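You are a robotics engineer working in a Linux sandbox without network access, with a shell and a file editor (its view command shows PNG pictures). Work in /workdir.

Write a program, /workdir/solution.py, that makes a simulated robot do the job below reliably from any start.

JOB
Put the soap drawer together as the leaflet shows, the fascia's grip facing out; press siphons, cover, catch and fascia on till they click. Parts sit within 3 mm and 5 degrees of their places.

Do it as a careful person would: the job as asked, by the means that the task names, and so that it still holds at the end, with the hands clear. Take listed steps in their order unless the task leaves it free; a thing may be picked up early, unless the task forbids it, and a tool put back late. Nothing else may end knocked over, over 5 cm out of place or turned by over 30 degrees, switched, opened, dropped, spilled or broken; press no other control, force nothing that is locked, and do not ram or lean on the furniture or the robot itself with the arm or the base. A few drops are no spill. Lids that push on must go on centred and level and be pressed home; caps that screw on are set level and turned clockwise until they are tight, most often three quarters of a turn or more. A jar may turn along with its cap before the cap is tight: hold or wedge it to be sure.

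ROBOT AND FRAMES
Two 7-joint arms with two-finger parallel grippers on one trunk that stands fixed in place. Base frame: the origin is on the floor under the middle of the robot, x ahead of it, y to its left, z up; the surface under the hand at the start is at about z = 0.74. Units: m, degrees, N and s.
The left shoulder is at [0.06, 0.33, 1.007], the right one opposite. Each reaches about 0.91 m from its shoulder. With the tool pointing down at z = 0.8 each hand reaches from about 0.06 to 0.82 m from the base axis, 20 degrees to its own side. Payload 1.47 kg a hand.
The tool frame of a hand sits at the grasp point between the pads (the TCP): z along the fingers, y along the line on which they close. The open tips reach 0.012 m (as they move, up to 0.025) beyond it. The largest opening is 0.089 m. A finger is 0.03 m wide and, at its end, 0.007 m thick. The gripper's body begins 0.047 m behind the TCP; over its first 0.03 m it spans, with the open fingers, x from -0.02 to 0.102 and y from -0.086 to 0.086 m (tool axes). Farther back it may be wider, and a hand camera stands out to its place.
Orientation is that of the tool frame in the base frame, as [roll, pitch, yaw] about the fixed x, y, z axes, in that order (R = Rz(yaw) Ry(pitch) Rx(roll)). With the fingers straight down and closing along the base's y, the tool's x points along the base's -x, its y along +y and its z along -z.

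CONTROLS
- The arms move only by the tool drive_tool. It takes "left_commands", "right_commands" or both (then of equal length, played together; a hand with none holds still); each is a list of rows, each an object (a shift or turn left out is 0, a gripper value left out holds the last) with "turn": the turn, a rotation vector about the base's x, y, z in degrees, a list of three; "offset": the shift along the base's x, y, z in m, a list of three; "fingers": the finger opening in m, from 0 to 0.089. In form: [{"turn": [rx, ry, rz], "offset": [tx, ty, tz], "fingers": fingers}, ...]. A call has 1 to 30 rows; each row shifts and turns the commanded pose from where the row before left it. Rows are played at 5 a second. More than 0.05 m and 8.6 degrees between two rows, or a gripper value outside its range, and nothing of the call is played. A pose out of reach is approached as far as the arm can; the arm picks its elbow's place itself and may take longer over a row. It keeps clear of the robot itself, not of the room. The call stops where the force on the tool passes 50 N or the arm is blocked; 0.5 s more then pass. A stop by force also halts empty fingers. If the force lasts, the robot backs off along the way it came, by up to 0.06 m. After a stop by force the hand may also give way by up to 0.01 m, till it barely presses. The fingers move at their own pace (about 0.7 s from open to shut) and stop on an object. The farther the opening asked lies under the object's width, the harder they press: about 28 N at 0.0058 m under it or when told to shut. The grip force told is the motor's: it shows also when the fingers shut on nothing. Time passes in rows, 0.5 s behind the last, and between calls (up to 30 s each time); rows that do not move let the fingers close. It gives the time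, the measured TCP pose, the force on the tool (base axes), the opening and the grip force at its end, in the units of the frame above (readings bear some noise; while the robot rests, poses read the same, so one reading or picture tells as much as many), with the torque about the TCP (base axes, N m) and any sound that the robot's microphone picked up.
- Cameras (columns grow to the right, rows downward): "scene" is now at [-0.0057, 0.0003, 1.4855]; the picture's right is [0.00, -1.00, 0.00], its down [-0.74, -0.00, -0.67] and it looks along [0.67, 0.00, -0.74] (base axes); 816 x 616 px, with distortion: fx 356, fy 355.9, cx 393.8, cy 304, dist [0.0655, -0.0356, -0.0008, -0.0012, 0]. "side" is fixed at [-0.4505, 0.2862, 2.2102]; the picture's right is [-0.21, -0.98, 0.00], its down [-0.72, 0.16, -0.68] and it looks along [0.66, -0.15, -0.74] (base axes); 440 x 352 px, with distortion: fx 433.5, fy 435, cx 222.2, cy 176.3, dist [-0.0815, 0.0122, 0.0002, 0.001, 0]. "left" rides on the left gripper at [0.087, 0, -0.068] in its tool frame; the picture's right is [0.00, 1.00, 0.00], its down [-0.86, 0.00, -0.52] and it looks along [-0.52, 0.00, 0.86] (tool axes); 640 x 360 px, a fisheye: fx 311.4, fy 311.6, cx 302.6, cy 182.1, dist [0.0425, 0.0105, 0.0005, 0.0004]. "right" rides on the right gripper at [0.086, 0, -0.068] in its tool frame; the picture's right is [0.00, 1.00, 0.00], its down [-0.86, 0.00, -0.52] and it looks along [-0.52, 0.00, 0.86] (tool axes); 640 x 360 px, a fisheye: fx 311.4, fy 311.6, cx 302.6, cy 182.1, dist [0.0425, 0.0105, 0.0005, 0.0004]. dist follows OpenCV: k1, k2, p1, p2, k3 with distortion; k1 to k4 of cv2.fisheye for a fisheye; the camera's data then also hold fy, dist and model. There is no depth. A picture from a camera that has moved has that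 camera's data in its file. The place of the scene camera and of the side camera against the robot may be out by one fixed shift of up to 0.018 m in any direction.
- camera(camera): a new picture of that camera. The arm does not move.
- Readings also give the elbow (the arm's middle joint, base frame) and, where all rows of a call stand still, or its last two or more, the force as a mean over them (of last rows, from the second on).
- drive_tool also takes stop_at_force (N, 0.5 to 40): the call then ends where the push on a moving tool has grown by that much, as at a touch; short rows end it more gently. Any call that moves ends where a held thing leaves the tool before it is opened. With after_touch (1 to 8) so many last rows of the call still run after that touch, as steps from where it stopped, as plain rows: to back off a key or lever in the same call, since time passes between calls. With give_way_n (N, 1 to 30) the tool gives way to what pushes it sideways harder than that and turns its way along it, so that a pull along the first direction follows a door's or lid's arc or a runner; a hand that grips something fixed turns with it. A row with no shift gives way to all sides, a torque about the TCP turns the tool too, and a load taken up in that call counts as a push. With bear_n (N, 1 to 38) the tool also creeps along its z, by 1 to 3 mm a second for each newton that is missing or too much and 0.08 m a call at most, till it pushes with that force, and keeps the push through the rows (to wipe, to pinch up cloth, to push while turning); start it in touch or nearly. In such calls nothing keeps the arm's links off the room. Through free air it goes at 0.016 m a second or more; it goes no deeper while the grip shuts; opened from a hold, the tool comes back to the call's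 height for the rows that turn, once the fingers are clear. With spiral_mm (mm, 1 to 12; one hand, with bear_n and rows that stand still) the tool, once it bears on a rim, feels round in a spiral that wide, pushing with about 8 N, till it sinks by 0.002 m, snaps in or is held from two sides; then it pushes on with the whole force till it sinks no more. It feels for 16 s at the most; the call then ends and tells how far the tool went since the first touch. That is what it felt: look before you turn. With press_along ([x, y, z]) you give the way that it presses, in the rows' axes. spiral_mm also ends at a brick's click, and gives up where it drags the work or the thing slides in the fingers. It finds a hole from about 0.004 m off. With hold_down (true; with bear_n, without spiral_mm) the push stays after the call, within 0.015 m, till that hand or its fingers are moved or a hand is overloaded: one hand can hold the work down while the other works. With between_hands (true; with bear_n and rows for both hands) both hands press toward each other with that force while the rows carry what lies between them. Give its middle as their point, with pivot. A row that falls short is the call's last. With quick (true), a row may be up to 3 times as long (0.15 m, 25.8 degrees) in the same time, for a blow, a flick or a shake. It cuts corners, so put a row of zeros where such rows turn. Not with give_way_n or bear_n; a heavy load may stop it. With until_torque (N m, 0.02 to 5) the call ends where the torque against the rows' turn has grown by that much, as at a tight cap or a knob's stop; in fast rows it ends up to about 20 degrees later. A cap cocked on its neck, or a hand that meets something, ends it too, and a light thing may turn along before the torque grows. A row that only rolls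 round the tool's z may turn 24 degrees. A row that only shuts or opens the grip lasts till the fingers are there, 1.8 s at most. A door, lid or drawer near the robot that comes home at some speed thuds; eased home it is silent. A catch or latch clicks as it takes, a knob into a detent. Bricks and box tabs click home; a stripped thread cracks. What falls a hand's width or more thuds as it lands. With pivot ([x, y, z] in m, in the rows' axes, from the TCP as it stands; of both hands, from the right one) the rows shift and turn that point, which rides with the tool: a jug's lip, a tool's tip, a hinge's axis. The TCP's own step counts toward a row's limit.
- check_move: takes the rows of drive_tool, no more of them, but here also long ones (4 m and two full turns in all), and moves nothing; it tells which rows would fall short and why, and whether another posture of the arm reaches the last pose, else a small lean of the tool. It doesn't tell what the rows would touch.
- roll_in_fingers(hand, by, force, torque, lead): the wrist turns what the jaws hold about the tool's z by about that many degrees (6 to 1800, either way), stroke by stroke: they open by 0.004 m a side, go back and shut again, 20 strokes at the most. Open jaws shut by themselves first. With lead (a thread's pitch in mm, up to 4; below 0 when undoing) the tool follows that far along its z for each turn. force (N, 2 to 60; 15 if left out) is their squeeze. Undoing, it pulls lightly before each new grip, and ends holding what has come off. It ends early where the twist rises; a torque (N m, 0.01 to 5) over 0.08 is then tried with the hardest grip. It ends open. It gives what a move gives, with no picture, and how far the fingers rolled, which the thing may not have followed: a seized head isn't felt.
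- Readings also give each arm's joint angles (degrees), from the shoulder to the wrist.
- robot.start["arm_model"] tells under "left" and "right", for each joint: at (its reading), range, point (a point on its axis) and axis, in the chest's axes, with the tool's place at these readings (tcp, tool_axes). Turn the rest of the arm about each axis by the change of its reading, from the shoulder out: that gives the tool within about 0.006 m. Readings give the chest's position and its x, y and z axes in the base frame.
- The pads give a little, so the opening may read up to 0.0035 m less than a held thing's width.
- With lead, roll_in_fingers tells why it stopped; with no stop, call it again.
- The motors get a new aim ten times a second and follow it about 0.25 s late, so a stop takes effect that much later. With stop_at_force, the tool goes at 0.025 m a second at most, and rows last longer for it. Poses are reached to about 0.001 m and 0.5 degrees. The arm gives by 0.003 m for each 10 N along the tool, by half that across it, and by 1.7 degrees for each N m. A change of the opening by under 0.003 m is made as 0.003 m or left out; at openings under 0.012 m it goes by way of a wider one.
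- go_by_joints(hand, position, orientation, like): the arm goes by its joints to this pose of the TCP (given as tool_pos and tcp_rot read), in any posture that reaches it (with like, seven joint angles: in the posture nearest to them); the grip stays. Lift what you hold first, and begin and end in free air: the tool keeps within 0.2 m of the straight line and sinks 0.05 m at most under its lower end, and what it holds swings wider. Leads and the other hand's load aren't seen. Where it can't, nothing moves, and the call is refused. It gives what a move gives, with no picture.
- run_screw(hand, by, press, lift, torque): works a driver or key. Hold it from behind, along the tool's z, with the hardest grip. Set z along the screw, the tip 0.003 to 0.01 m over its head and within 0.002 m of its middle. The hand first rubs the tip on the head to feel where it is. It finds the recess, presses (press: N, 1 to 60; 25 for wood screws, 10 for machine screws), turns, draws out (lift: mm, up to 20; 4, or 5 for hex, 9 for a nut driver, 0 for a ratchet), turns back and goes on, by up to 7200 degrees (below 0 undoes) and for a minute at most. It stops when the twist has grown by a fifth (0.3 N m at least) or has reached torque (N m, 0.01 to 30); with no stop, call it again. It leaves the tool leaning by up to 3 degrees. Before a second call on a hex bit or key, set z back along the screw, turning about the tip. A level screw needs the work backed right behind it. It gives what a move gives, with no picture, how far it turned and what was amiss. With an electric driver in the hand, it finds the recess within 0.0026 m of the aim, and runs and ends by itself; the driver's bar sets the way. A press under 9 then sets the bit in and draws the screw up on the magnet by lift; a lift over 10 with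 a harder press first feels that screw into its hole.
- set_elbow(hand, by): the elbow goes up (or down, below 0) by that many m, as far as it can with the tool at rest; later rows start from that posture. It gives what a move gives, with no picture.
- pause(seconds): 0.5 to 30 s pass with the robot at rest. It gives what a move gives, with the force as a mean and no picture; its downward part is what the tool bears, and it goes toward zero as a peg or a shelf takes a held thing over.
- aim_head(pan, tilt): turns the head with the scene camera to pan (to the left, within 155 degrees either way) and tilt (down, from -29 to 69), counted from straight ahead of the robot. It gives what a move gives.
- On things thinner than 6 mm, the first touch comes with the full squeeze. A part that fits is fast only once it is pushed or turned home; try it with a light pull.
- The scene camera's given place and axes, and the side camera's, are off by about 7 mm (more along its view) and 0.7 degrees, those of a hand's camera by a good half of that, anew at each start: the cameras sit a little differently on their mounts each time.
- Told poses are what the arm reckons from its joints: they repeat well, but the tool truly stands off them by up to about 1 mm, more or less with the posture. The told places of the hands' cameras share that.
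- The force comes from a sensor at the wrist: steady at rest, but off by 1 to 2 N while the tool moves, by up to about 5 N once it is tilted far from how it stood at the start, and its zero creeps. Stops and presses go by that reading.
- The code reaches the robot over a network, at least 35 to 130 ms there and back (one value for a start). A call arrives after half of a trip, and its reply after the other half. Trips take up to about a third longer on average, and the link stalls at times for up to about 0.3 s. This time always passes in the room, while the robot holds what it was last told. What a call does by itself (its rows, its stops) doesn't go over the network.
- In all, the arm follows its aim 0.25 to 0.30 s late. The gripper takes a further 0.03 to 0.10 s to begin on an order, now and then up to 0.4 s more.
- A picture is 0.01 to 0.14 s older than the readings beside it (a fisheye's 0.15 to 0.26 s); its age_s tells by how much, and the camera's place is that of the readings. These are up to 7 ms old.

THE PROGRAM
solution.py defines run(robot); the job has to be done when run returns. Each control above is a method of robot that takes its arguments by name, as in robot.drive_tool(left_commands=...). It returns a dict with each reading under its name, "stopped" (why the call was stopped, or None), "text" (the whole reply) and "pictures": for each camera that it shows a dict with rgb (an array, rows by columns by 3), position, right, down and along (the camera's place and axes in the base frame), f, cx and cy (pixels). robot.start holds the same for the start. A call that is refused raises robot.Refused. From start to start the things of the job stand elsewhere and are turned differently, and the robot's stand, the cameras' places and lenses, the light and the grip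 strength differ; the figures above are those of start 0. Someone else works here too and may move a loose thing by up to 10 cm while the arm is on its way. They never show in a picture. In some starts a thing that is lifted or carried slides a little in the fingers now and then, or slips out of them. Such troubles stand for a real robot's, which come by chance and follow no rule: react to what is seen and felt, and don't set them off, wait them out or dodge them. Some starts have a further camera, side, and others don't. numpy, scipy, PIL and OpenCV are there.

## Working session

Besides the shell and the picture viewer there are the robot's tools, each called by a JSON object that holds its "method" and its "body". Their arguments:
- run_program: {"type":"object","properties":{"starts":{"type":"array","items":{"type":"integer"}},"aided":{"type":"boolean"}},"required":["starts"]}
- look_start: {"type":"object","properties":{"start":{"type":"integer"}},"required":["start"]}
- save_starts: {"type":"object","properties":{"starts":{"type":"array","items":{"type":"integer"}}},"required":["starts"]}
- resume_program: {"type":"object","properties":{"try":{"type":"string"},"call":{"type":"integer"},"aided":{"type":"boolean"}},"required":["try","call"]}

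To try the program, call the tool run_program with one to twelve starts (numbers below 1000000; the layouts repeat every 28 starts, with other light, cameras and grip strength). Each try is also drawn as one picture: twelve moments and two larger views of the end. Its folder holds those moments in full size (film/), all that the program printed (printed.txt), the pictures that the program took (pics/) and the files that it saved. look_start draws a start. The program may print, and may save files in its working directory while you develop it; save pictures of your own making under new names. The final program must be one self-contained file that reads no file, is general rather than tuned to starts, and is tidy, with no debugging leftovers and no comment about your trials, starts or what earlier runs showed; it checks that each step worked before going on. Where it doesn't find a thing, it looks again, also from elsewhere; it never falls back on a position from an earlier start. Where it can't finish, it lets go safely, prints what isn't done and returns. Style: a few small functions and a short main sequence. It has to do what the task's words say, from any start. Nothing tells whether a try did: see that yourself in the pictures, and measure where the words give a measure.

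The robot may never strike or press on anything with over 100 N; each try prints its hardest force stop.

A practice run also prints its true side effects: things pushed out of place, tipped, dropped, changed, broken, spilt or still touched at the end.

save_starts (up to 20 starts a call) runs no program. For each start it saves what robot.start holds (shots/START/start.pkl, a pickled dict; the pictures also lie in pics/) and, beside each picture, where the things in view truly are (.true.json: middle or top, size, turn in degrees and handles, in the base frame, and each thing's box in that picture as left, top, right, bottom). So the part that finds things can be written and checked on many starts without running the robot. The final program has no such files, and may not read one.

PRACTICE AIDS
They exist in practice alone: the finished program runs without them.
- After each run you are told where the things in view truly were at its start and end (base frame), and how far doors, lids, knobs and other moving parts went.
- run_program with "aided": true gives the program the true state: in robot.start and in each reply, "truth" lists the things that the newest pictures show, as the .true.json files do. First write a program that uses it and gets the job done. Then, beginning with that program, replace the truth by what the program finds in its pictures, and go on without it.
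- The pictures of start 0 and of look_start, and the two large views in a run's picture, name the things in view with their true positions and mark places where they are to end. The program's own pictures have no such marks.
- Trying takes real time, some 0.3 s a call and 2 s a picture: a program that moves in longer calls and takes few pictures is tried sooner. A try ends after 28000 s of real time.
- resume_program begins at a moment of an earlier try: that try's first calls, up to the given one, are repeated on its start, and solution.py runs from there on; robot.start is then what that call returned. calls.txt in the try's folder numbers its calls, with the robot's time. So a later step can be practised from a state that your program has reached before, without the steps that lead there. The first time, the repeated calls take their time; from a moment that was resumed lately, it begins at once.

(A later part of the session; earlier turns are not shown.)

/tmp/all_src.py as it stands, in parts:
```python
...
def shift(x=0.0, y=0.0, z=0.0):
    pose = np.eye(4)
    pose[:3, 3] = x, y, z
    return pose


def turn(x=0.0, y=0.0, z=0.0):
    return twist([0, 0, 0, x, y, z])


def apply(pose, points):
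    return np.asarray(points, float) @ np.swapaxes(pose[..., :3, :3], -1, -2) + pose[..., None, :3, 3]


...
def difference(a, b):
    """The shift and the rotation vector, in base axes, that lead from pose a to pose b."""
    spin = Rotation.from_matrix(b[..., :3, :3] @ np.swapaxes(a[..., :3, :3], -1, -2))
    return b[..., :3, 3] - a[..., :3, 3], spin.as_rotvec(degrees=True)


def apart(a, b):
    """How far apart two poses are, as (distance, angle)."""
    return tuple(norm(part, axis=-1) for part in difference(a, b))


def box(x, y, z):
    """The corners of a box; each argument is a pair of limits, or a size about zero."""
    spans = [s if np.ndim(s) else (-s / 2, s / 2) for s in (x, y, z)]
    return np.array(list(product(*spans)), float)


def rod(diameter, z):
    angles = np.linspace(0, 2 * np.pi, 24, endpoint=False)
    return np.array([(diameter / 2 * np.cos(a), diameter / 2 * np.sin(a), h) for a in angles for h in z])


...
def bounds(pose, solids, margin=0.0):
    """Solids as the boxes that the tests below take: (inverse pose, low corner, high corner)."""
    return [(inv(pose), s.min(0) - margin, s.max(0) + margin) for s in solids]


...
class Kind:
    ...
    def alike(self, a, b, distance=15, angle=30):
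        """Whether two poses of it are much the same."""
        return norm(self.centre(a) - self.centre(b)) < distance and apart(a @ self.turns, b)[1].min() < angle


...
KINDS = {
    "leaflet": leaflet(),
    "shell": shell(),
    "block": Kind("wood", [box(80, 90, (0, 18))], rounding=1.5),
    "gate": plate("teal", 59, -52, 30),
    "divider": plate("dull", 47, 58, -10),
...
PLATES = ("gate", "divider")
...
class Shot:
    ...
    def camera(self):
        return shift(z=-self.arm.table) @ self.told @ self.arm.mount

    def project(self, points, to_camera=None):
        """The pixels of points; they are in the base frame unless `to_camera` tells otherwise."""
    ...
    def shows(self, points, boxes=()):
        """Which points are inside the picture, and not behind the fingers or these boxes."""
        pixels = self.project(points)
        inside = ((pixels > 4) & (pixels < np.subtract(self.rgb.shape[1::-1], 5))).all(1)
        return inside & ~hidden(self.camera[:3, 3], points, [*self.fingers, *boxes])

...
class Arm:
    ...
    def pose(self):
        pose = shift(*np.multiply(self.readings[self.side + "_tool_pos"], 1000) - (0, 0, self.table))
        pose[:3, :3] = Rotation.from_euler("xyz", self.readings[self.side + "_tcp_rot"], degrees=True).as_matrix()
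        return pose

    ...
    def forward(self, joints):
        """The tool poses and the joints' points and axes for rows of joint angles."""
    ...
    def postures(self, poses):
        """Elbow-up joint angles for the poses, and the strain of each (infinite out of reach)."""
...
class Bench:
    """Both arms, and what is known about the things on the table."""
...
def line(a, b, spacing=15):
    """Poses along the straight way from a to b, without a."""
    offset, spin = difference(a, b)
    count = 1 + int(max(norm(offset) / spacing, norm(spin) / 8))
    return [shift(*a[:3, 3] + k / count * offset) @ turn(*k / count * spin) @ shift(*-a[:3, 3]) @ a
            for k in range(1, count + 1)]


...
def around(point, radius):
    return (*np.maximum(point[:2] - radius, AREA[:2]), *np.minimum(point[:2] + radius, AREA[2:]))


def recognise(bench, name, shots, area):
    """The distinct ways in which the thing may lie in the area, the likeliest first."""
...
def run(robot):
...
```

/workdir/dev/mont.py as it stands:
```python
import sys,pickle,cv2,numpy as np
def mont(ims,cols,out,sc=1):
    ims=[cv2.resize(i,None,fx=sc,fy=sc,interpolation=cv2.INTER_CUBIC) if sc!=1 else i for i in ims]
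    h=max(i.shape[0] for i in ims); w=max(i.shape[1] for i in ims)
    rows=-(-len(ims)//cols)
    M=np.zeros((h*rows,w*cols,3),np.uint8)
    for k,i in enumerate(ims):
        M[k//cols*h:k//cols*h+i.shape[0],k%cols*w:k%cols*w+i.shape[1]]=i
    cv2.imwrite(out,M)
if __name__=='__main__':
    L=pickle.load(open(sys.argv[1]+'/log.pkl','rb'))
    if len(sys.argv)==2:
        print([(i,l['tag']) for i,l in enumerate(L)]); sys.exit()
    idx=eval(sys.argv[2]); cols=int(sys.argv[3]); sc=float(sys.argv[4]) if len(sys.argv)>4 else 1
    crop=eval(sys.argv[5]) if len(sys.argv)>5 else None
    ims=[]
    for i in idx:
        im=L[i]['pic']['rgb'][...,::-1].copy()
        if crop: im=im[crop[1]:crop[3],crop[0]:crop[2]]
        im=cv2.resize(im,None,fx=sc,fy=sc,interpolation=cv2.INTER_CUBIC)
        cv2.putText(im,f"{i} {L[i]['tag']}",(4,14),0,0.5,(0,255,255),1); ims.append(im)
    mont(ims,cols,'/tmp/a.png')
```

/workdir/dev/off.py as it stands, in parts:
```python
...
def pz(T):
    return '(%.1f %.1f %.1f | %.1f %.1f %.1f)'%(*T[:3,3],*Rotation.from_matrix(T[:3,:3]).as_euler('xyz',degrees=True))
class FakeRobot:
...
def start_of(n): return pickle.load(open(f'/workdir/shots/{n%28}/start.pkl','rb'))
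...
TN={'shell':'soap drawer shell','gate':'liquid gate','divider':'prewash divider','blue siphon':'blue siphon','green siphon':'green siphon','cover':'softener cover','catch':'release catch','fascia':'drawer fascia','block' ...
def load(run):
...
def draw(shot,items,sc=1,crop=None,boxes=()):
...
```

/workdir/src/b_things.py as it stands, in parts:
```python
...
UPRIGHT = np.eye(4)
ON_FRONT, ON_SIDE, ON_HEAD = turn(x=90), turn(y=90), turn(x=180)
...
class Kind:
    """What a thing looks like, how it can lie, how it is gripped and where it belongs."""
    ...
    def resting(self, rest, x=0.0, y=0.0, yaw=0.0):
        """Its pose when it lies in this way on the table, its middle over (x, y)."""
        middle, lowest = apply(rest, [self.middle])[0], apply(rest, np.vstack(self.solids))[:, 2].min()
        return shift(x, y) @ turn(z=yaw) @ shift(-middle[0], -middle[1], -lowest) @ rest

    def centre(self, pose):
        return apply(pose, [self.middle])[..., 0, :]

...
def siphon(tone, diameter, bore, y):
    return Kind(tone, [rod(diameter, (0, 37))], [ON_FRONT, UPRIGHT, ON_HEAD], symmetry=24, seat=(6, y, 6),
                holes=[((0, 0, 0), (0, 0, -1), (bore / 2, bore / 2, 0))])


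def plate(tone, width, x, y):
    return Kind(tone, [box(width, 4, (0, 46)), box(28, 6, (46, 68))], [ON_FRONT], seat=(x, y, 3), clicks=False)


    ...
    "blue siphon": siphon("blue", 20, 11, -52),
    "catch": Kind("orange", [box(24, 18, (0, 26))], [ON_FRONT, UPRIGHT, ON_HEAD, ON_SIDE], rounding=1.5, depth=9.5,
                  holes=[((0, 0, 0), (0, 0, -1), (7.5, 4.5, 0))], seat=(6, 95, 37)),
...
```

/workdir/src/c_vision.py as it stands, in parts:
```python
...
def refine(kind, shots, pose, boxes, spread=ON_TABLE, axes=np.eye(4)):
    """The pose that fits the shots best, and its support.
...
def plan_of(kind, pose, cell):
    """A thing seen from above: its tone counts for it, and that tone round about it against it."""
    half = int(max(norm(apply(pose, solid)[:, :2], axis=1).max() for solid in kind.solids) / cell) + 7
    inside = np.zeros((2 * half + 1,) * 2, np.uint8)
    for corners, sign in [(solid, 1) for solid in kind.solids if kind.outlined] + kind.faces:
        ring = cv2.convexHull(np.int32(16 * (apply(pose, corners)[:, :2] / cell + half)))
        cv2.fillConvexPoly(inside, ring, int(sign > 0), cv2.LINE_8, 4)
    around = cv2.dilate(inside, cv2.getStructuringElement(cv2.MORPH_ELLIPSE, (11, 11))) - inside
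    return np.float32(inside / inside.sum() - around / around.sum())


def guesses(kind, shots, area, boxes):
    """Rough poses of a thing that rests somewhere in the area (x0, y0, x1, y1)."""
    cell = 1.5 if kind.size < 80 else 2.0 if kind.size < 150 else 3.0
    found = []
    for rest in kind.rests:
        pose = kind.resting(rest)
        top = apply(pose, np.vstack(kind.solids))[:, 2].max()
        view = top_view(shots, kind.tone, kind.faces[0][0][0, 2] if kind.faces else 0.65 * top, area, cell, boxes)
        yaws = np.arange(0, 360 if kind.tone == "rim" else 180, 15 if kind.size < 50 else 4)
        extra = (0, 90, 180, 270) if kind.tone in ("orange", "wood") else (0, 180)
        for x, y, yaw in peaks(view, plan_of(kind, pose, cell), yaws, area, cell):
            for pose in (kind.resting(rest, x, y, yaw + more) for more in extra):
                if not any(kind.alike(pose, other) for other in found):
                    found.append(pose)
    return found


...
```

View /tmp/a.png

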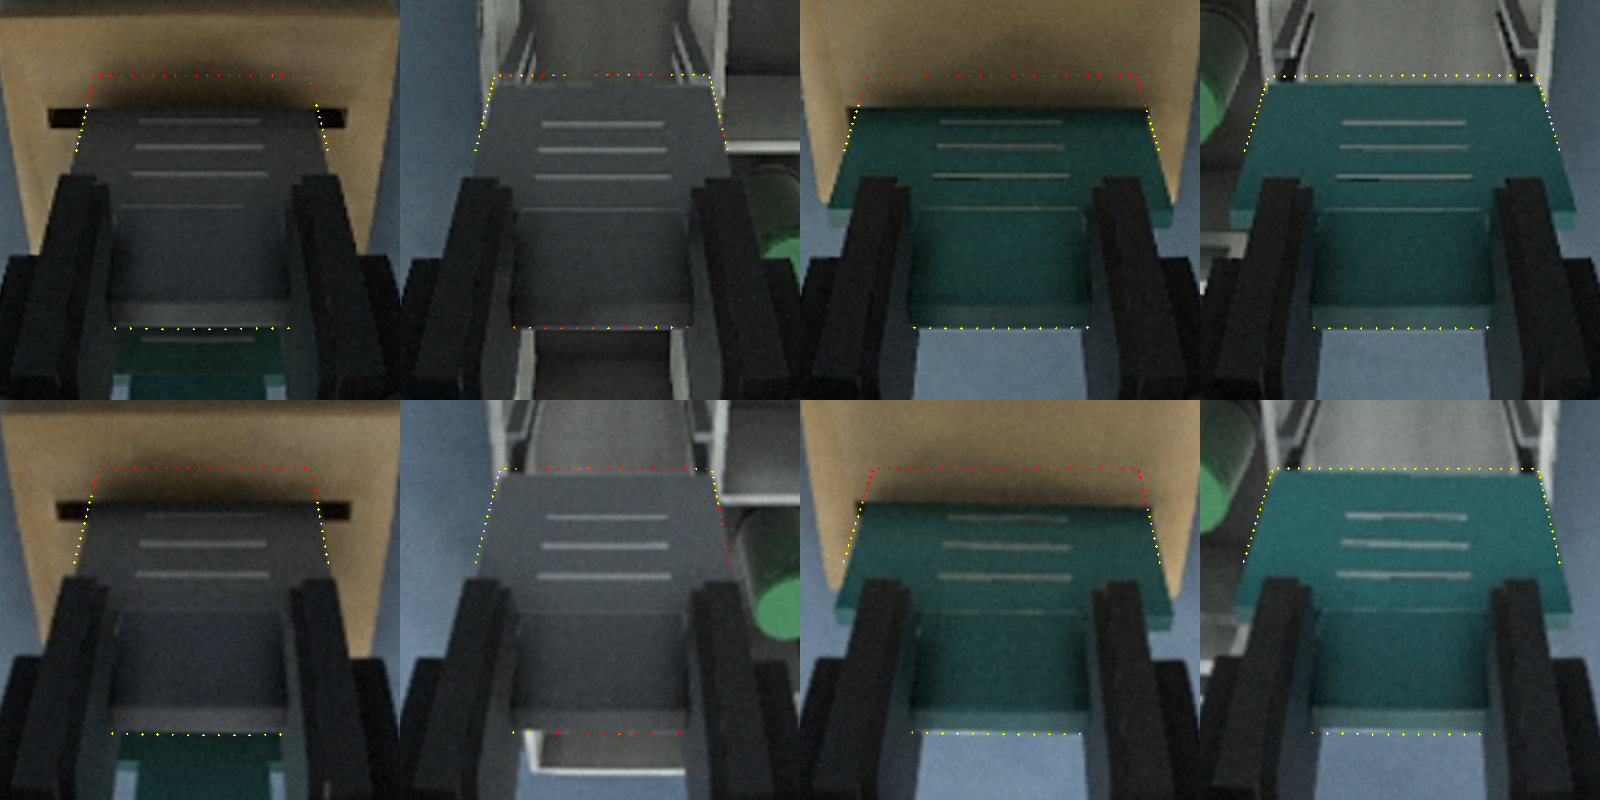

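```bash
cd /workdir/dev; cat > /tmp/t.py <<'E'
from off import *
np.set_printoptions(precision=0,suppress=True,linewidth=170)
S=load('010_start17')
last=None
for i,s in enumerate(S):
    a=s.arm
    j,st=a.postures(s.tool[None])
    el=a.forward(np.array([a.joints,j[0]]))[1][:,3]
    d=norm(el[0]-el[1])
    if s.tag in('locate','survey','calibrate','pick') and (i<45 or d>100) and s.log['held'] is None: print(i,a.side[0],s.tag[:4],a.joints,'mine',j[0][[0,2,4,6]],'d%.0f'%d,'elbow z %.0f'%el[0,2])
E
python3 - < /tmp/t.py; tail -22 ../runs/010_start11/log.txt | cut -c1-170
```

```text
0 l surv [ 32.  12. -16.  89.  18.  75. -77.] mine [ 18.   1.  15. -75.] d13 elbow z 543
1 l surv [  14.    8.  -24.   94.   18.   82. -103.] mine [  -8.    1.   15. -101.] d13 elbow z 551
2 r surv [ 52.  14. -38.  89.  24.  77. -80.] mine [ 18.   1.  14. -75.] d34 elbow z 541
3 r surv [  36.   10.  -48.   94.   22.   83. -106.] mine [  -8.    1.   15. -100.] d31 elbow z 549
4 r cali [  49.   39.  -28.   63.   18.   82. -129.] mine [  32.    0.    0. -120.] d41 elbow z 465
5 r cali [ 59.  44. -48.  63.  31.  85. -15.] mine [33.  0.  0. -0.] d72 elbow z 452
6 r cali [ 66.  51. -65.  62.  45.  90. 100.] mine [ 33.   0.   0. 120.] d101 elbow z 433
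7 r cali [102.  32. -80. 110.  44.  50.  62.] mine [33. -0. -0. 90.] d138 elbow z 512
8 l cali [32. 30. -4. 73.  2. 76. -1.] mine [30.  0.  0.  0.] d5 elbow z 493
9 l cali [  18.   33.   17.   71.   -9.   78. -116.] mine [  30.    0.    0. -120.] d24 elbow z 486
10 l cali [ 46.  32. -22.  73.  11.  77. 114.] mine [ 31.  -0.  -0. 120.] d32 elbow z 491
11 l cali [ 42.  30. -17.  76.   8.  76.  86.] mine [30. -0. -0. 90.] d25 elbow z 497
12 l pick [ 42.  36. -16.  87.  11.  59.  87.] mine [29.  0.  0. 93.] d31 elbow z 475
13 l loca [ 50.   8. -18. 113.   3.  60.  88.] mine [33.  0.  0. 90.] d11 elbow z 551
14 r loca [ 150.  -40. -139.  104.  -48.   31.  -58.] mine [  7.  -0.  -1. -89.] d106 elbow z 466
15 r loca [ 162.  -54. -141.   72.  -34.   66.   76.] mine [ 7. -0. -0. 60.] d80 elbow z 408
16 r pick [ 175.  -60. -130.   78.  -86.   90.  128.] mine [ 31.  -9. -44. 118.] d127 elbow z 382
19 l loca [ 72.  30. -23. 102.  15.  50. -10.] mine [52.  0.  0.  0.] d45 elbow z 496
20 l pick [ 68.  28. -18. 102.  11.  52. -31.] mine [ 52.  -0.  -0. -24.] d34 elbow z 501
26 l loca [ 38.  39. -36.  94.  27.  55. -16.] mine [9. 0. 0. 0.] d80 elbow z 467
27 l pick [ 41.  40. -39.  95.  29.  56.   2.] mine [10.  0.  0. 20.] d88 elbow z 466
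30 l loca [ 70.  23. -18. 114.  10.  45. -37.] mine [ 53.   0.   0. -30.] d31 elbow z 516
31 l pick [ 74.  48. -20.  72.   0.  85. -32.] mine [ 62.  -2. -12. -26.] d34 elbow z 424
34 l loca [ 89.  27. -39. 113.  22.  48. 105.] mine [ 53.  -0.  -0. 120.] d72 elbow z 511
35 l pick [ 90.  25. -41. 112.  22.  50. 113.] mine [ 52.   0.   1. 128.] d72 elbow z 515
41 l loca [ 55.  29. -55. 110.  29.  56. 100.] mine [  6.   0.   0. 120.] d101 elbow z 508
42 l pick [ 38.  20. -35. 110.  14.  54.  -3.] mine [ 6. -0. -0.  7.] d50 elbow z 527
54 r loca [111. -60. -85. 126. -63.  77. 134.] mine [11.  0.  0. 90.] d279 elbow z 416
55 r pick [113. -55. -92. 127. -62.  69. 172.] mine [ 11.  -0.  -0. 129.] d256 elbow z 432
61 r loca [126. -77. -94. 114. -96.  68. -70.] mine [  14.   -0.   -1. -119.] d310 elbow z 327
68 l loca [176. -71. -97.  98. -73.  80. 129.] mine [52. -0. -0. 91.] d250 elbow z 355
71 l loca [159. -78. -93. 122. -97.  69. 172.] mine [ 52.  -0.  -0. 120.] d331 elbow z 324
72 r loca [109. -65. -86. 154. -93.  58. -92.] mine [  36.   -5.   -2. -149.] d318 elbow z 393
73 r loca [127. -58. -90. 135. -67.  68. -14.] mine [ 31.  -0.  -0. -60.] d276 elbow z 422
74 r pick [126. -36. -94. 137. -49.  52.  96.] mine [31. -0. -0. 61.] d179 elbow z 501
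75 l loca [ 159.  -95.  -85.  123. -107.   84.  -71.] mine [  52.    0.    1. -121.] d388 elbow z 244
76 l loca [ 159.  -99.  -83.  123. -109.   88.  168.] mine [ 52.   0.   1. 119.] d399 elbow z 226
80 r loca [127. -50. -92. 136. -60.  61.  72.] mine [31.  0.  1. 29.] d241 elbow z 454
81 r loca [127. -59. -90. 134. -67.  68.  16.] mine [ 31.   0.   0. -30.] d281 elbow z 417
82 r pick [127. -48. -92. 135. -59.  61.  82.] mine [31. -0. -0. 41.] d232 elbow z 462
83 l loca [110.  35. -58. 124.  64.  28.  76.] mine [ 52.  -0.  -0. 120.] d144 elbow z 491
84 r loca [129. -30. -98. 138. -43.  47. 151.] mine [ 31.  -0.  -0. 120.] d149 elbow z 518
85 l loca [ 175.  -64. -103.  101.  -65.   73.  -83.] mine [  52.    0.    0. -120.] d226 elbow z 386
86 r loca [127. -61. -89. 135. -68.  71.  77.] mine [31. -0. -0. 30.] d288 elbow z 411
87 l pick [ 175.  -64. -100.   98.  -66.   78.   83.] mine [52.  0.  0. 46.] d229 elbow z 385
94 l loca [ 136.  -82.  -96.   85. -108.   54.  -45.] mine [  6.   0.   0. -90.] d237 elbow z 304
    r=f(*a,**k)
  File "solution.py", line 1306, in hand_over
    close_on(taker, down.grasp)
    ~~~~~~~~^^^^^^^^^^^^^^^^^^^
  File "solution.py", line 1233, in close_on
    raise Failed(f"the fingers missed the {grasp.name}")
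<run_path>.Failed: the fingers missed the fascia

During handling of the above exception, another exception occurred:

Traceback (most recent call last):
  File "solution.py", line 1483, in run
    try: _run(robot)
         ~~~~^^^^^^^
  File "solution.py", line 1413, in run
    recover(bench)
    ~~~~~~~^^^^^^^
  File "solution.py", line 1391, in recover
    raise SystemExit
SystemExit

[534|c336|p69] END real 1414 cpu 74
```

```bash
cd /workdir/dev; grep -n "fascia\|refit" ../runs/010_start11/log.txt | tail -14 | cut -c1-170; python3 - <<'E'
import subprocess
print(subprocess.run('python3 mont.py ../runs/010_start11 "[64,65,66,67,68,69]" 2 1',shell=True,capture_output=True,text=True))
E
grep -A3 "^#48[5-9]" ../runs/010_start17/replies.txt | cut -c1-400 | head -30
```

```text
43:[180|c98|p19]   refit s0.84 [-1.5  1.9  0.1] [ 0.2 -0.1  0.1]
64:[268|c153|p30]   refit s0.85 [ 1.1 -0.1  0.2] [-0.2 -0.1  0.1]
82:[310|c184|p37]   refit s0.90 [-0.9 -0.3 -0.3] [ 0.   0.2 -0.3]
93:[344|c210|p43]   refit s0.87 [-0.3 -0.6  0.6] [ 0.1  0.2 -0.1]
103:[385|c238|p49]   refit s0.90 [-0.4 -0.1 -0.2] [-0.1 -0.2  0.1]
125:[472|c297|p61]   refit s0.90 [-1.1  1.  -0.4] [-0.   0.2 -0.1]
136:[502|c316|p65]   see fascia s0.95 e0.9 up0 (812.8 186.4) y50 sure true(813 186 11 y50 t87)
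138:[509|c320|p66]   see fascia s0.93 e0.0 up0 (814.0 186.4) y50 sure true(813 186 11 y50 t87)
139:[517|c325|p67]   hold fascia w72.3 s0.91 d [-0.1  0.3  0.4] [ 0.1 -0.3 -0.5] true(813 186 11 y51 t87)
140:[525|c330|p68]   hold fascia w72.3 s0.87 d [ 0.2 -0.4  0.1] [0.1 0.1 0.1] true(555 -105 209 y31 t55)
141:[530|c334|p69]   refit s0.84 [0.7 0.5 0.5] [-0.9 -0.3  0.2]
142:[534|c336|p69] !! Failed: the fingers missed the fascia
143:[534|c336|p69] FAILED the fingers missed the fascia
157:<run_path>.Failed: the fingers missed the fascia
CompletedProcess(args='python3 mont.py ../runs/010_start11 "[64,65,66,67,68,69]" 2 1', returncode=0, stdout='', stderr='')
#485 left drive_tool {'left_commands': 24}
clock: 767.1
left_tool_pos: [0.8291, 0.3186, 0.8386]
left_tcp_rot: [155.1, 0.3, 84.4]
--
#486 left drive_tool {'left_commands': 2}
clock: 768.2
left_tool_pos: [0.8528, 0.3146, 0.8029]
left_tcp_rot: [154.9, -0.2, 84.2]
--
#487 left drive_tool {'left_commands': 19, 'stop_at_force': 5}
clock: 772.6
left_tool_pos: [0.8532, 0.3175, 0.7866]
left_tcp_rot: [154.8, -0.3, 83.8]
--
#488 left drive_tool {'left_commands': 1}
clock: 774.0
left_tool_pos: [0.8532, 0.3172, 0.7894]
left_tcp_rot: [154.8, -0.3, 83.8]
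--
#489 left drive_tool {'left_commands': 2}
clock: 774.9
left_tool_pos: [0.8293, 0.3198, 0.8333]
left_tcp_rot: [155.0, 0.1, 83.8]
```

View /tmp/a.png

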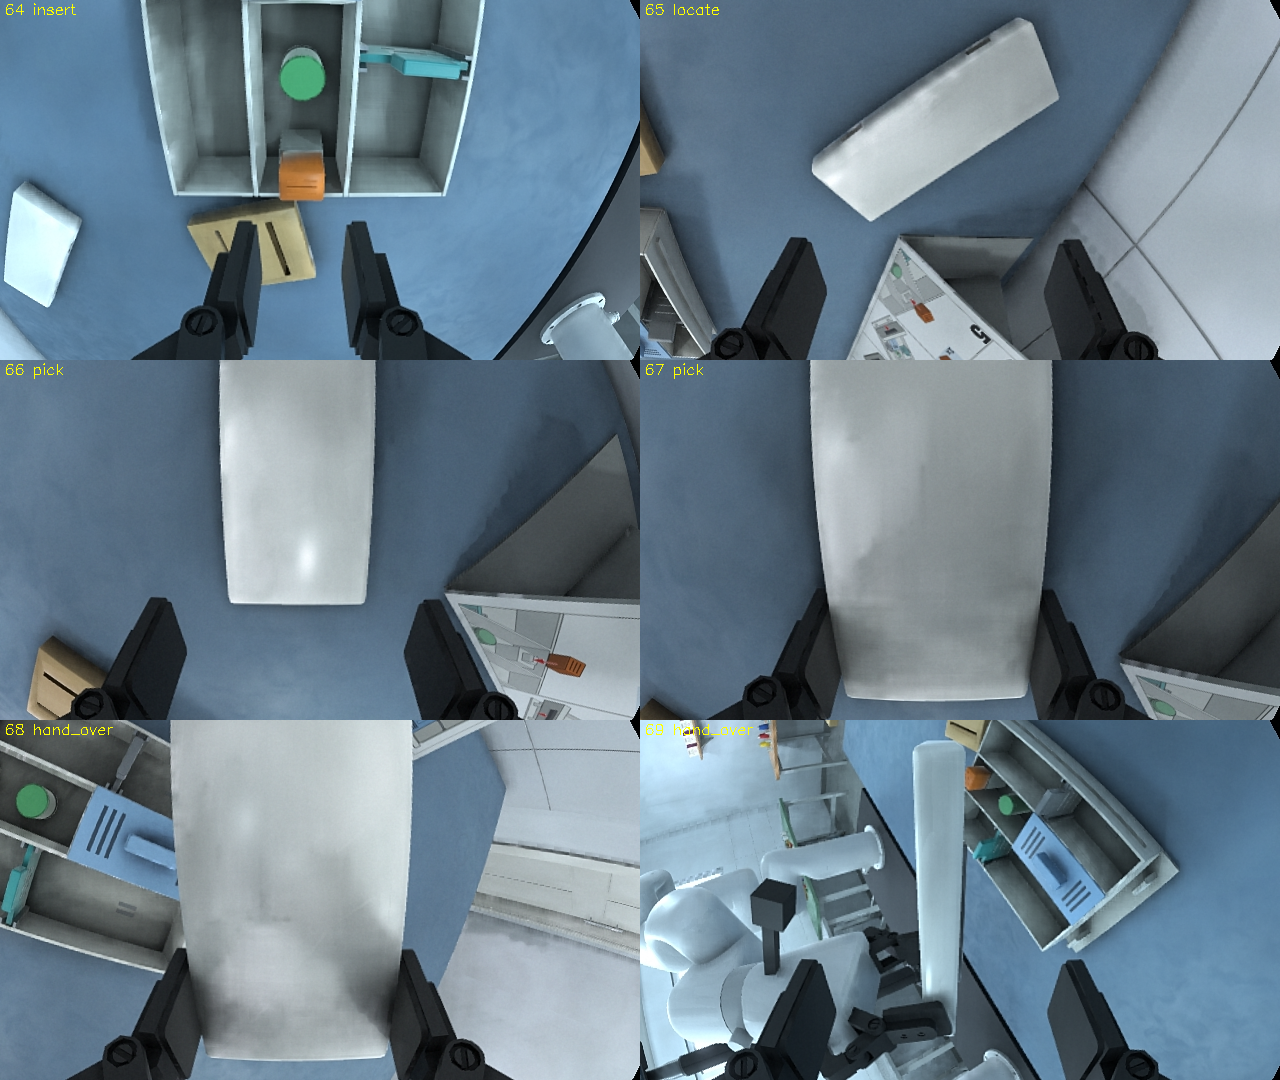

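```bash
cd /workdir/dev; cat > /tmp/t.py <<'E'
from off import *
ims=[]
for run in ('010_start17','010_start3','010_start11'):
    S=load(run); seen={}
    for i,s in enumerate(S):
        if s.log['held'] and s.log['held'][0] in PLATES:
            name=s.log['held'][0]
            if s.tag=='pick': seen[name]=s.log['held'][1]; continue
            if name not in seen: continue
            hold=seen.pop(name); pose=s.tool@hold
            side=np.sign(apply(inv(pose),[s.camera[:3,3]])[0,1])
            x,z=np.meshgrid(np.arange(-35,35,0.2),np.arange(75,-8,-0.2))
            p=s.project(apply(pose,np.stack([x.ravel(),0*x.ravel()+2*side,z.ravel()],1))).reshape(*x.shape,2).astype(np.float32)
            im=cv2.remap(s.rgb,p[...,0],p[...,1],cv2.INTER_CUBIC)
            prof=im[:,150:200].mean((1,2)); zz=z[:,0]
            pk=[round(zz[k],1) for k in range(5,len(prof)-5) if prof[k]==prof[k-5:k+6].max() and prof[k]>prof[max(0,k-12)]+8 and prof[k]>prof[min(len(prof)-1,k+12)]+8]
            g=abs(np.gradient(prof)); foot=zz[(zz<8)][np.argmax(g[zz<8])]; top=zz[zz>66][np.argmax(g[zz>66])]
            k=np.argmin(abs(zz-pk[0] if pk else 0)); 
            row=im[np.argmin(abs(zz-26.5))-5:np.argmin(abs(zz-26.5))+6].mean(2).max(0); gr=np.gradient(row); xx=x[0]
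            ends=xx[100+np.argmax(gr[100:175])],xx[175+np.argmin(gr[175:250])]
            row=im[np.argmin(abs(zz-10))-10:np.argmin(abs(zz-10))+10].mean(0); gr=norm(np.gradient(row,axis=0),axis=1); w=KINDS[name].solids[0][:,0].max()
            m1=abs(xx+w)<2.5; m2=abs(xx-w)<2.5
            print(run,name,'peaks',pk,'foot %.1f top %.1f'%(foot,top),'ends %.1f %.1f'%ends,'sides %.1f %.1f'%(xx[m1][np.argmax(gr[m1])],xx[m2][np.argmax(gr[m2])]), 'hold',pz(hold))
            im=im*1.6
            for h in range(0,71,10): cv2.line(im,(0,int((75-h)*5)),(14,int((75-h)*5)),(255,255,0),1)
            ims.append(im)
mont(ims,3)
E
python3 - < /tmp/t.py
```

```text
010_start17 divider peaks [np.float64(72.6), np.float64(46.2), np.float64(37.2), np.float64(28.8), np.float64(19.6)] foot 4.6 top 72.8 ends -11.8 11.6 sides -25.8 24.6 hold (0.0 -0.0 77.8 | 180.0 0.0 -90.0)
010_start17 gate peaks [np.float64(73.2), np.float64(46.0), np.float64(36.8), np.float64(27.6), np.float64(19.2)] foot 4.0 top 72.8 ends -12.2 11.6 sides -29.4 29.0 hold (0.0 -0.0 77.8 | 180.0 0.0 -90.0)
010_start3 divider peaks [np.float64(36.4), np.float64(27.6), np.float64(18.2)] foot 3.0 top 67.6 ends -12.4 11.6 sides -23.6 22.2 hold (0.0 -0.0 77.8 | 180.0 0.0 -90.0)
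010_start3 gate peaks [np.float64(71.4), np.float64(35.8), np.float64(27.0), np.float64(17.4)] foot 2.2 top 70.8 ends -13.0 11.4 sides -29.8 29.2 hold (0.0 -0.0 77.8 | 180.0 0.0 -90.0)
010_start11 divider peaks [np.float64(70.0), np.float64(33.6), np.float64(24.6), np.float64(15.4), np.float64(-1.0)] foot -1.8 top 69.6 ends -12.2 11.8 sides -24.2 23.2 hold (0.0 0.0 77.8 | 180.0 0.0 90.0)
010_start11 gate peaks [np.float64(71.8), np.float64(45.0), np.float64(35.6), np.float64(27.2), np.float64(18.2), np.float64(2.0)] foot 2.8 top 71.4 ends -11.4 12.4 sides -28.4 29.8 hold (0.0 -0.0 77.8 | 180.0 0.0 -90.0)
```

View /tmp/a.png

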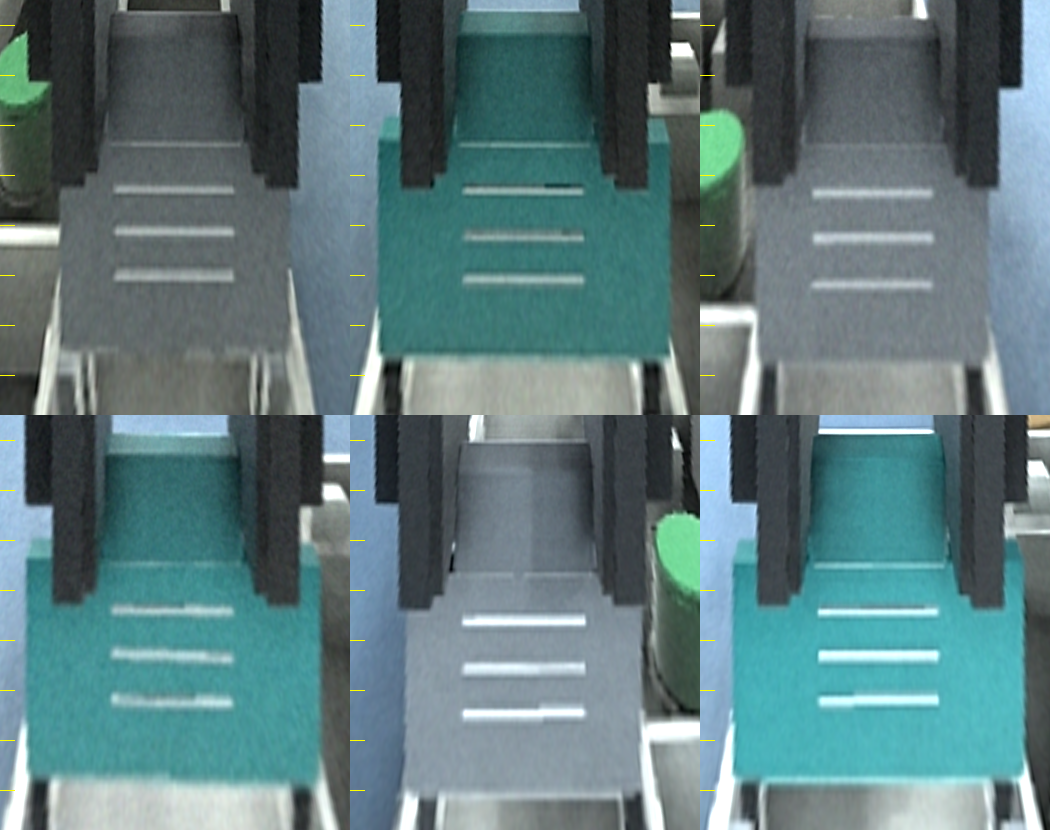

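```bash
cd /workdir/dev; cat > /tmp/t.py <<'E'
from off import *
ims=[]
for run in ('010_start17','010_start11'):
    S=load(run); seen={}
    for i,s in enumerate(S):
        if s.log['held'] and s.log['held'][0] not in PLATES:
            name=s.log['held'][0]
            if s.tag=='pick': seen[name]=(s.log['held'][1],s); continue
            if name not in seen or s.tag!='line_up': continue
            hold,s0=seen.pop(name)
            ims.append(draw(s,[(KINDS[name],s.tool@hold)],3 if name!='cover' else 1.4,(330,330)))
mont(ims,4)
E
python3 - < /tmp/t.py
```

```text
(no output)
```

View /tmp/a.png

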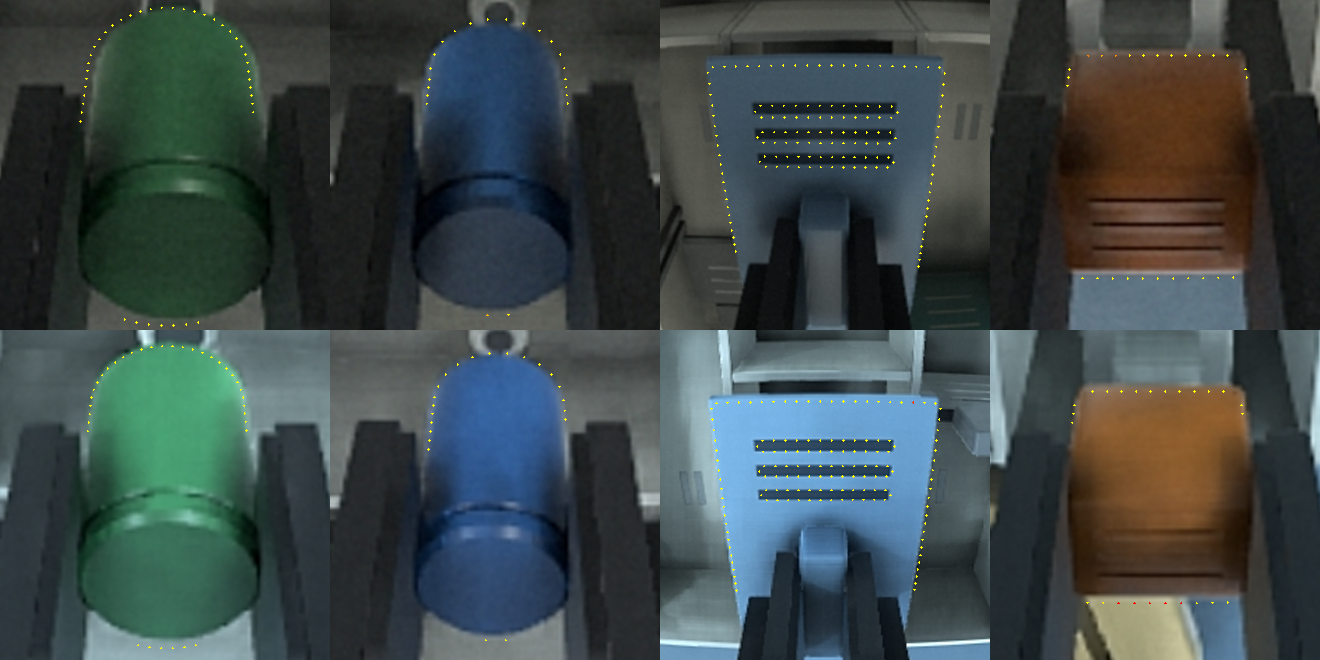

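```bash
cd /workdir; python3 - <<'E'
import re
p='src/b_things.py'; s=open(p).read()
s=s.replace('''    return Kind(tone, [rod(diameter, (0, 37))], [ON_FRONT, UPRIGHT, ON_HEAD], symmetry=24, seat=(6, y, 6),
                holes=''','''    body = np.vstack([rod(diameter, (0, 34.5)), rod(diameter - 3, (36.5,))])
    return Kind(tone, [body], [ON_FRONT, UPRIGHT, ON_HEAD], symmetry=24, seat=(6, y, 8),
                holes=''')
s=s.replace('''    return Kind(tone, [box(width, 4, (0, 46)), box(28, 6, (46, 68))], [ON_FRONT], seat=(x, y, 3), clicks=False)''','''    marks = [(box(24, (side, side), (z - 0.8, z + 0.8)), -1) for side in (-2, 2) for z in (18, 27, 36)]
    return Kind(tone, [box(width, 4, (2.5, 46)), box(28, 6, (46, 67.3))], [ON_FRONT], faces=marks, seat=(x, y, 4),
                clicks=False)''')
s=s.replace('[box(24, 18, (0, 26))], [ON_FRONT, UPRIGHT, ON_HEAD, ON_SIDE], rounding=1.5, depth=9.5','[box(24, 18, (0, 25))], [ON_FRONT, UPRIGHT, ON_HEAD, ON_SIDE], rounding=1, depth=9')
open(p,'w').write(s)
p='src/c_vision.py'; s=open(p).read()
s=s.replace("kind.faces[0][0][0, 2] if kind.faces else 0.65 * top","0.65 * top if kind.outlined else kind.faces[0][0][0, 2]")
s=s.replace("for corners, sign in [(solid, 1) for solid in kind.solids if kind.outlined] + kind.faces:","for corners, sign in [(solid, 1) for solid in kind.solids] if kind.outlined else kind.faces:")
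open(p,'w').write(s)
E
cd dev; cat >> off.py <<'E'
def true_pose(name,truth):
    o=[o for o in truth or [] if o['name']==TN.get(name)]
    if not o: return None
    o=o[0]; k=KINDS[name]; x,y,z=np.array(o['centre'])*1000-(0,0,740); yaw=o['yaw']
    if name=='shell': return shift(x,y)@turn(z=yaw)@shift(0,12,0)
    if name=='block': return shift(x,y)@turn(z=yaw+90)
    if name in PLATES: return shift(x,y,4)@turn(z=yaw) if o['tilt']<5 and abs(z-38)<2 else None
    if o['tilt']<3 and abs(z-k.middle[2])<2: return k.resting(UPRIGHT,x,y,yaw)
    if abs(o['tilt']-88)<4 and z<14: return k.resting(k.rests[0],x,y,yaw+90*('siphon' in name))
E
cat > b_hold.py <<'E'
from off import *
np.set_printoptions(precision=1,suppress=True,linewidth=170)
out={}
for run in ('010_start17','010_start3','010_start11'):
    S=load(run); seen={}
    for i,s in enumerate(S):
        if s.log['held']:
            name=s.log['held'][0]; k=KINDS[name]
            if s.tag=='pick': seen[name]=s.log['held'][1]
            if name not in seen or s.tag not in('pick','put_down','line_up'): continue
            hold=seen[name]
            if 'siphon' in name or name=='catch':
                pass
            boxes=bounds(s.log['poses']['block'],KINDS['block'].solids) if name in PLATES and s.tag=='pick' else []
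            p1,s1=refine(k,[s],s.tool@hold,boxes,(0.5,0.3,0.3,0.3,0.7,0.5),s.tool)
            p2,s2=refine(k,[s],s.tool@hold,boxes,(3,0.3,3,0.3,4,0.5),s.tool)
            h2=inv(s.tool)@p2
            out.setdefault(name,[]).append((run[9:],i,s.tag[:4],s1,s2,(k.centre(h2)-k.centre(hold))[[0,2]],difference(hold,h2)[1][1],(h2[0,3]-hold[0,3])))
for n,v in out.items():
    print(n,' '.join('%.2f/%.2f'%(x[3],x[4]) for x in v))
    for t,f in (('dx',lambda x:x[5][0]),('dz',lambda x:x[5][1]),('rot',lambda x:x[6]),('foot',lambda x:x[7])):
        print('   ',t,np.array([f(x) for x in v]))
E
python3 - < b_hold.py
```

```text
green siphon 0.66/0.81 0.63/0.73 0.66/0.74 0.54/0.55 0.50/0.55 0.65/0.70 0.74/0.80 0.53/0.59 0.73/0.75 0.82/0.83 0.76/0.77 0.62/0.65
    dx [-2.  -0.9 -1.3 -0.8  0.5 -0.3  0.6 -0.1  0.2  0.9 -0.2  0.7]
    dz [ 1.3  0.5 -0.1  0.3 -1.3  0.3 -2.1 -1.4  0.2 -0.2 -0.3 -0.8]
    rot [-1.9 -1.4  0.6  2.7  0.8 -1.3 -0.3  0.5 -0.1 -1.2  1.5  1.3]
    foot [-2.4 -1.2 -1.1  0.1  0.6 -0.5  0.4  0.1  0.2  0.7  0.3  1.2]
blue siphon 0.38/0.61 0.41/0.64 0.52/0.66 0.72/0.72 0.53/0.56 0.43/0.46 0.21/0.39 0.54/0.72 0.62/0.71 0.51/0.61 0.55/0.61 0.75/0.75 0.73/0.72 0.67/0.69
    dx [ 1.7  1.2  0.6  0.2 -0.8 -0.9  0.9  1.2 -1.3 -0.9  0.2  0.4  1.1 -1.1]
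    dz [-0.5 -0.3  0.6 -0.2  0.  -0.1  0.9 -0.1 -0.2 -0.5  0.6  0.  -1.5  0.2]
    rot [-0.7 -0.9 -1.  -0.6  1.   0.4 -1.7 -1.2  2.9  1.4 -1.1 -0.9 -0.1  2.3]
    foot [ 1.7  1.2  0.4  0.2 -0.4 -0.7  0.7  1.  -0.3 -0.4  0.1  0.3  1.1 -0.3]
divider 0.47/0.51 0.59/0.59 0.42/0.46 0.27/0.28 0.49/0.51 0.72/0.73
    dx [-0.1 -0.9 -0.5 -1.1  0.1  0.4]
    dz [ 2.  -0.3 -0.3  0.9  1.4  1.8]
    rot [ 5.3 -0.4 -1.2  0.6 -0.2  0.3]
    foot [ 3.1 -1.1 -1.2 -0.8 -0.1  0.6]
gate 0.67/0.73 0.81/0.81 0.83/0.83 0.56/0.62 0.73/0.74 0.75/0.76 0.63/0.70 0.76/0.79
    dx [-0.2 -0.6 -0.5 -0.8 -0.5 -0.8 -0.8 -0.8]
    dz [-0.4 -0.2 -0.3  0.5  0.8  0.6  1.6  1.2]
    rot [ 0.1 -0.  -0.1  0.2  0.5  0.5 -0.2  0.2]
    foot [-0.1 -0.6 -0.6 -0.7 -0.1 -0.5 -0.9 -0.7]
cover 0.82/0.82 0.80/0.80 0.76/0.77 0.82/0.83 0.81/0.80
    dx [-0.2  0.7 -0.3 -1.1  0.2]
    dz [ 0.  -0.  -1.  -0.2 -0.3]
    rot [-0.5 -0.8 -1.3 -0.5 -0.6]
    foot [-0.3  0.5 -0.6 -1.2  0. ]
catch 0.66/0.68 0.44/0.54 0.55/0.70 0.57/0.57 0.66/0.65 0.76/0.76 0.47/0.54 0.69/0.70 0.61/0.62
    dx [ 0.6 -0.7  1.3  0.7  0.5  0.1 -0.7  0.4  0.7]
    dz [ 0.8 -0.1 -1.1  0.1 -0.2  0.4 -0.2  0.4  0. ]
    rot [ 0.4  1.1  1.7 -0.4 -0.   0.6  1.   0.4  0.9]
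    foot [ 0.7 -0.6  1.7  0.6  0.4  0.1 -0.6  0.5  0.9]
fascia 0.91/0.91
    dx [-0.1]
    dz [0.4]
    rot [-0.3]
    foot [-0.4]
```

```bash
cd /workdir/dev; cat > b_rec.py <<'E'
from off import *
import os
np.set_printoptions(precision=2,suppress=True,linewidth=190)
def cases(names,runs,far=270):
    for run in runs:
        S=load(run)
        for i,s in enumerate(S):
            if s.log['held'] or s.tag not in('locate','pick'): continue
            for name in names:
                T=true_pose(name,s.log['truth'])
                if T is None or name in s.log['seated']: continue
                k=KINDS[name]; c=k.centre(T)
                b=Bench(FakeRobot(start_of(0))); b.poses={n:p for n,p in s.log['poses'].items() if n!=name}; b.seated=s.log['seated']
                if norm(s.camera[:3,3]-c)<far and s.shows(apply(T,np.vstack(k.solids)),b.boxes(margin=1)).mean()>0.95: yield run,i,s,name,T,b
def same_shape(k,a,T):
    return any(k.alike(a,T@shift(*k.middle)@f@shift(*-k.middle),4,12) for f in(UPRIGHT,ON_HEAD,turn(y=180)))
if __name__=='__main__':
  R={}
  for run,i,s,name,T,b in cases(eval(sys.argv[1]),('010_start17','010_start3','010_start11')):
    k=KINDS[name]
    f=recognise(b,name,[s],around(k.centre(T),130))
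    good=[o for o in f if same_shape(k,o.pose,T)]; bad=[o for o in f if not same_shape(k,o.pose,T)]
    g=max(good,key=lambda o:o.support,default=None)
    right=[o.evidence for o in good if k.alike(o.pose,T,4,12)]; wrong=[o.evidence for o in good if not k.alike(o.pose,T,4,12)]
    R.setdefault(name,[]).append((g.support if g else 0,max([o.support for o in bad],default=0),norm(k.centre(g.pose)-k.centre(T)) if g else 9,max(right,default=0),max(wrong,default=0),min(wrong,default=0),max([o.evidence for o in bad],default=0),apart(g.pose@np.array([f@t for f in (UPRIGHT,ON_HEAD) for t in k.turns]),T)[1].min() if g else 0))
  for n,v in R.items():
    v=np.array(v); m=v[:,0]-v[:,1]
    print(n,len(v),'support %.2f min %.2f'%(v[:,0].mean(),v[:,0].min()),'margin mean %.2f'%m.mean(),'worst',np.sort(m)[:8],'err %.2f max %.2f'%(v[:,2].mean(),v[:,2].max()),'ang %.1f max %.1f'%(v[:,7].mean(),v[:,7].max()))
    print('   ev right min %.1f n+%d | twin max %.1f n-%d | other-shape false %d'%(v[:,3].min(),(v[:,3]>0.5).sum(),v[:,4].max(),(v[:,5]<-0.5).sum(),(v[:,6]>0.3).sum()))
E
time python3 - "['catch','green siphon','blue siphon']" < b_rec.py
```

```text
green siphon 13 support 0.82 min 0.69 margin mean 0.42 worst [0.24 0.25 0.29 0.31 0.33 0.4  0.44 0.52] err 1.42 max 2.07 ang 1.1 max 5.0
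   ev right min 0.0 n+3 | twin max 0.0 n-9 | other-shape false 0
catch 32 support 0.49 min 0.00 margin mean -0.10 worst [-0.53 -0.52 -0.51 -0.5  -0.47 -0.43 -0.12 -0.09] err 2.82 max 9.00 ang 1.3 max 10.5
   ev right min 0.0 n+2 | twin max 0.2 n-17 | other-shape false 8
blue siphon 16 support 0.61 min 0.00 margin mean 0.20 worst [-0.63 -0.56  0.07  0.18  0.21  0.23  0.28  0.3 ] err 2.11 max 9.00 ang 1.1 max 4.1
   ev right min 0.0 n+2 | twin max 0.0 n-10 | other-shape false 4
real	0m24.856s
user	0m23.964s
sys	0m1.071s
```

```bash
cd /workdir/dev; cat > /tmp/t.py <<'E'
import sys; sys.argv=['x']
from b_rec import *
ims=[]
for run,i,s,name,T,b in cases(['catch','blue siphon'],('010_start17','010_start3','010_start11')):
    k=KINDS[name]
    f=recognise(b,name,[s],around(k.centre(T),130))
    good=[o for o in f if same_shape(k,o.pose,T)]; bad=[o for o in f if not same_shape(k,o.pose,T)]
    g=max(good,key=lambda o:o.support,default=None); w=max(bad,key=lambda o:o.support,default=None)
    if (not g or g.support<w.support-0.03) and len(ims)<24:
        p,sup=refine(k,[s],T,[])
        print(run,i,name,'from truth %.2f'%sup,difference(T,p)[0],'found',g and round(g.support,2),'wrong %.2f'%w.support)
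        ims+=[draw(s,[(k,p)],2.5,(200,200)),draw(s,[(k,w.pose)],2.5,(200,200))]
mont(ims,8)
E
python3 - < /tmp/t.py
```

```text
010_start17 15 catch from truth 0.59 [ 0.28 -0.59  0.  ] found 0.55 wrong 0.63
010_start17 30 blue siphon from truth 0.26 [8.32 1.51 0.  ] found None wrong 0.56
010_start17 31 blue siphon from truth 0.23 [ 8.15 -0.89  0.  ] found None wrong 0.63
010_start17 54 catch from truth 0.68 [-0.23 -0.14  0.  ] found 0.6 wrong 0.69
010_start17 65 catch from truth 0.50 [-1.16  0.96  0.  ] found 0.5 wrong 0.53
010_start17 66 catch from truth 0.68 [-0.94  1.58  0.  ] found None wrong 0.53
010_start17 68 catch from truth 0.54 [-0.7   0.77  0.  ] found None wrong 0.43
010_start17 70 catch from truth 0.62 [0.71 0.1  0.  ] found 0.62 wrong 0.65
010_start17 71 catch from truth 0.75 [-0.81  0.88  0.  ] found None wrong 0.51
010_start17 72 catch from truth 0.53 [0.42 0.   0.  ] found None wrong 0.50
010_start17 73 catch from truth 0.52 [0.65 0.18 0.  ] found None wrong 0.47
010_start17 75 catch from truth 0.51 [-1.27  0.95  0.  ] found 0.52 wrong 0.60
```

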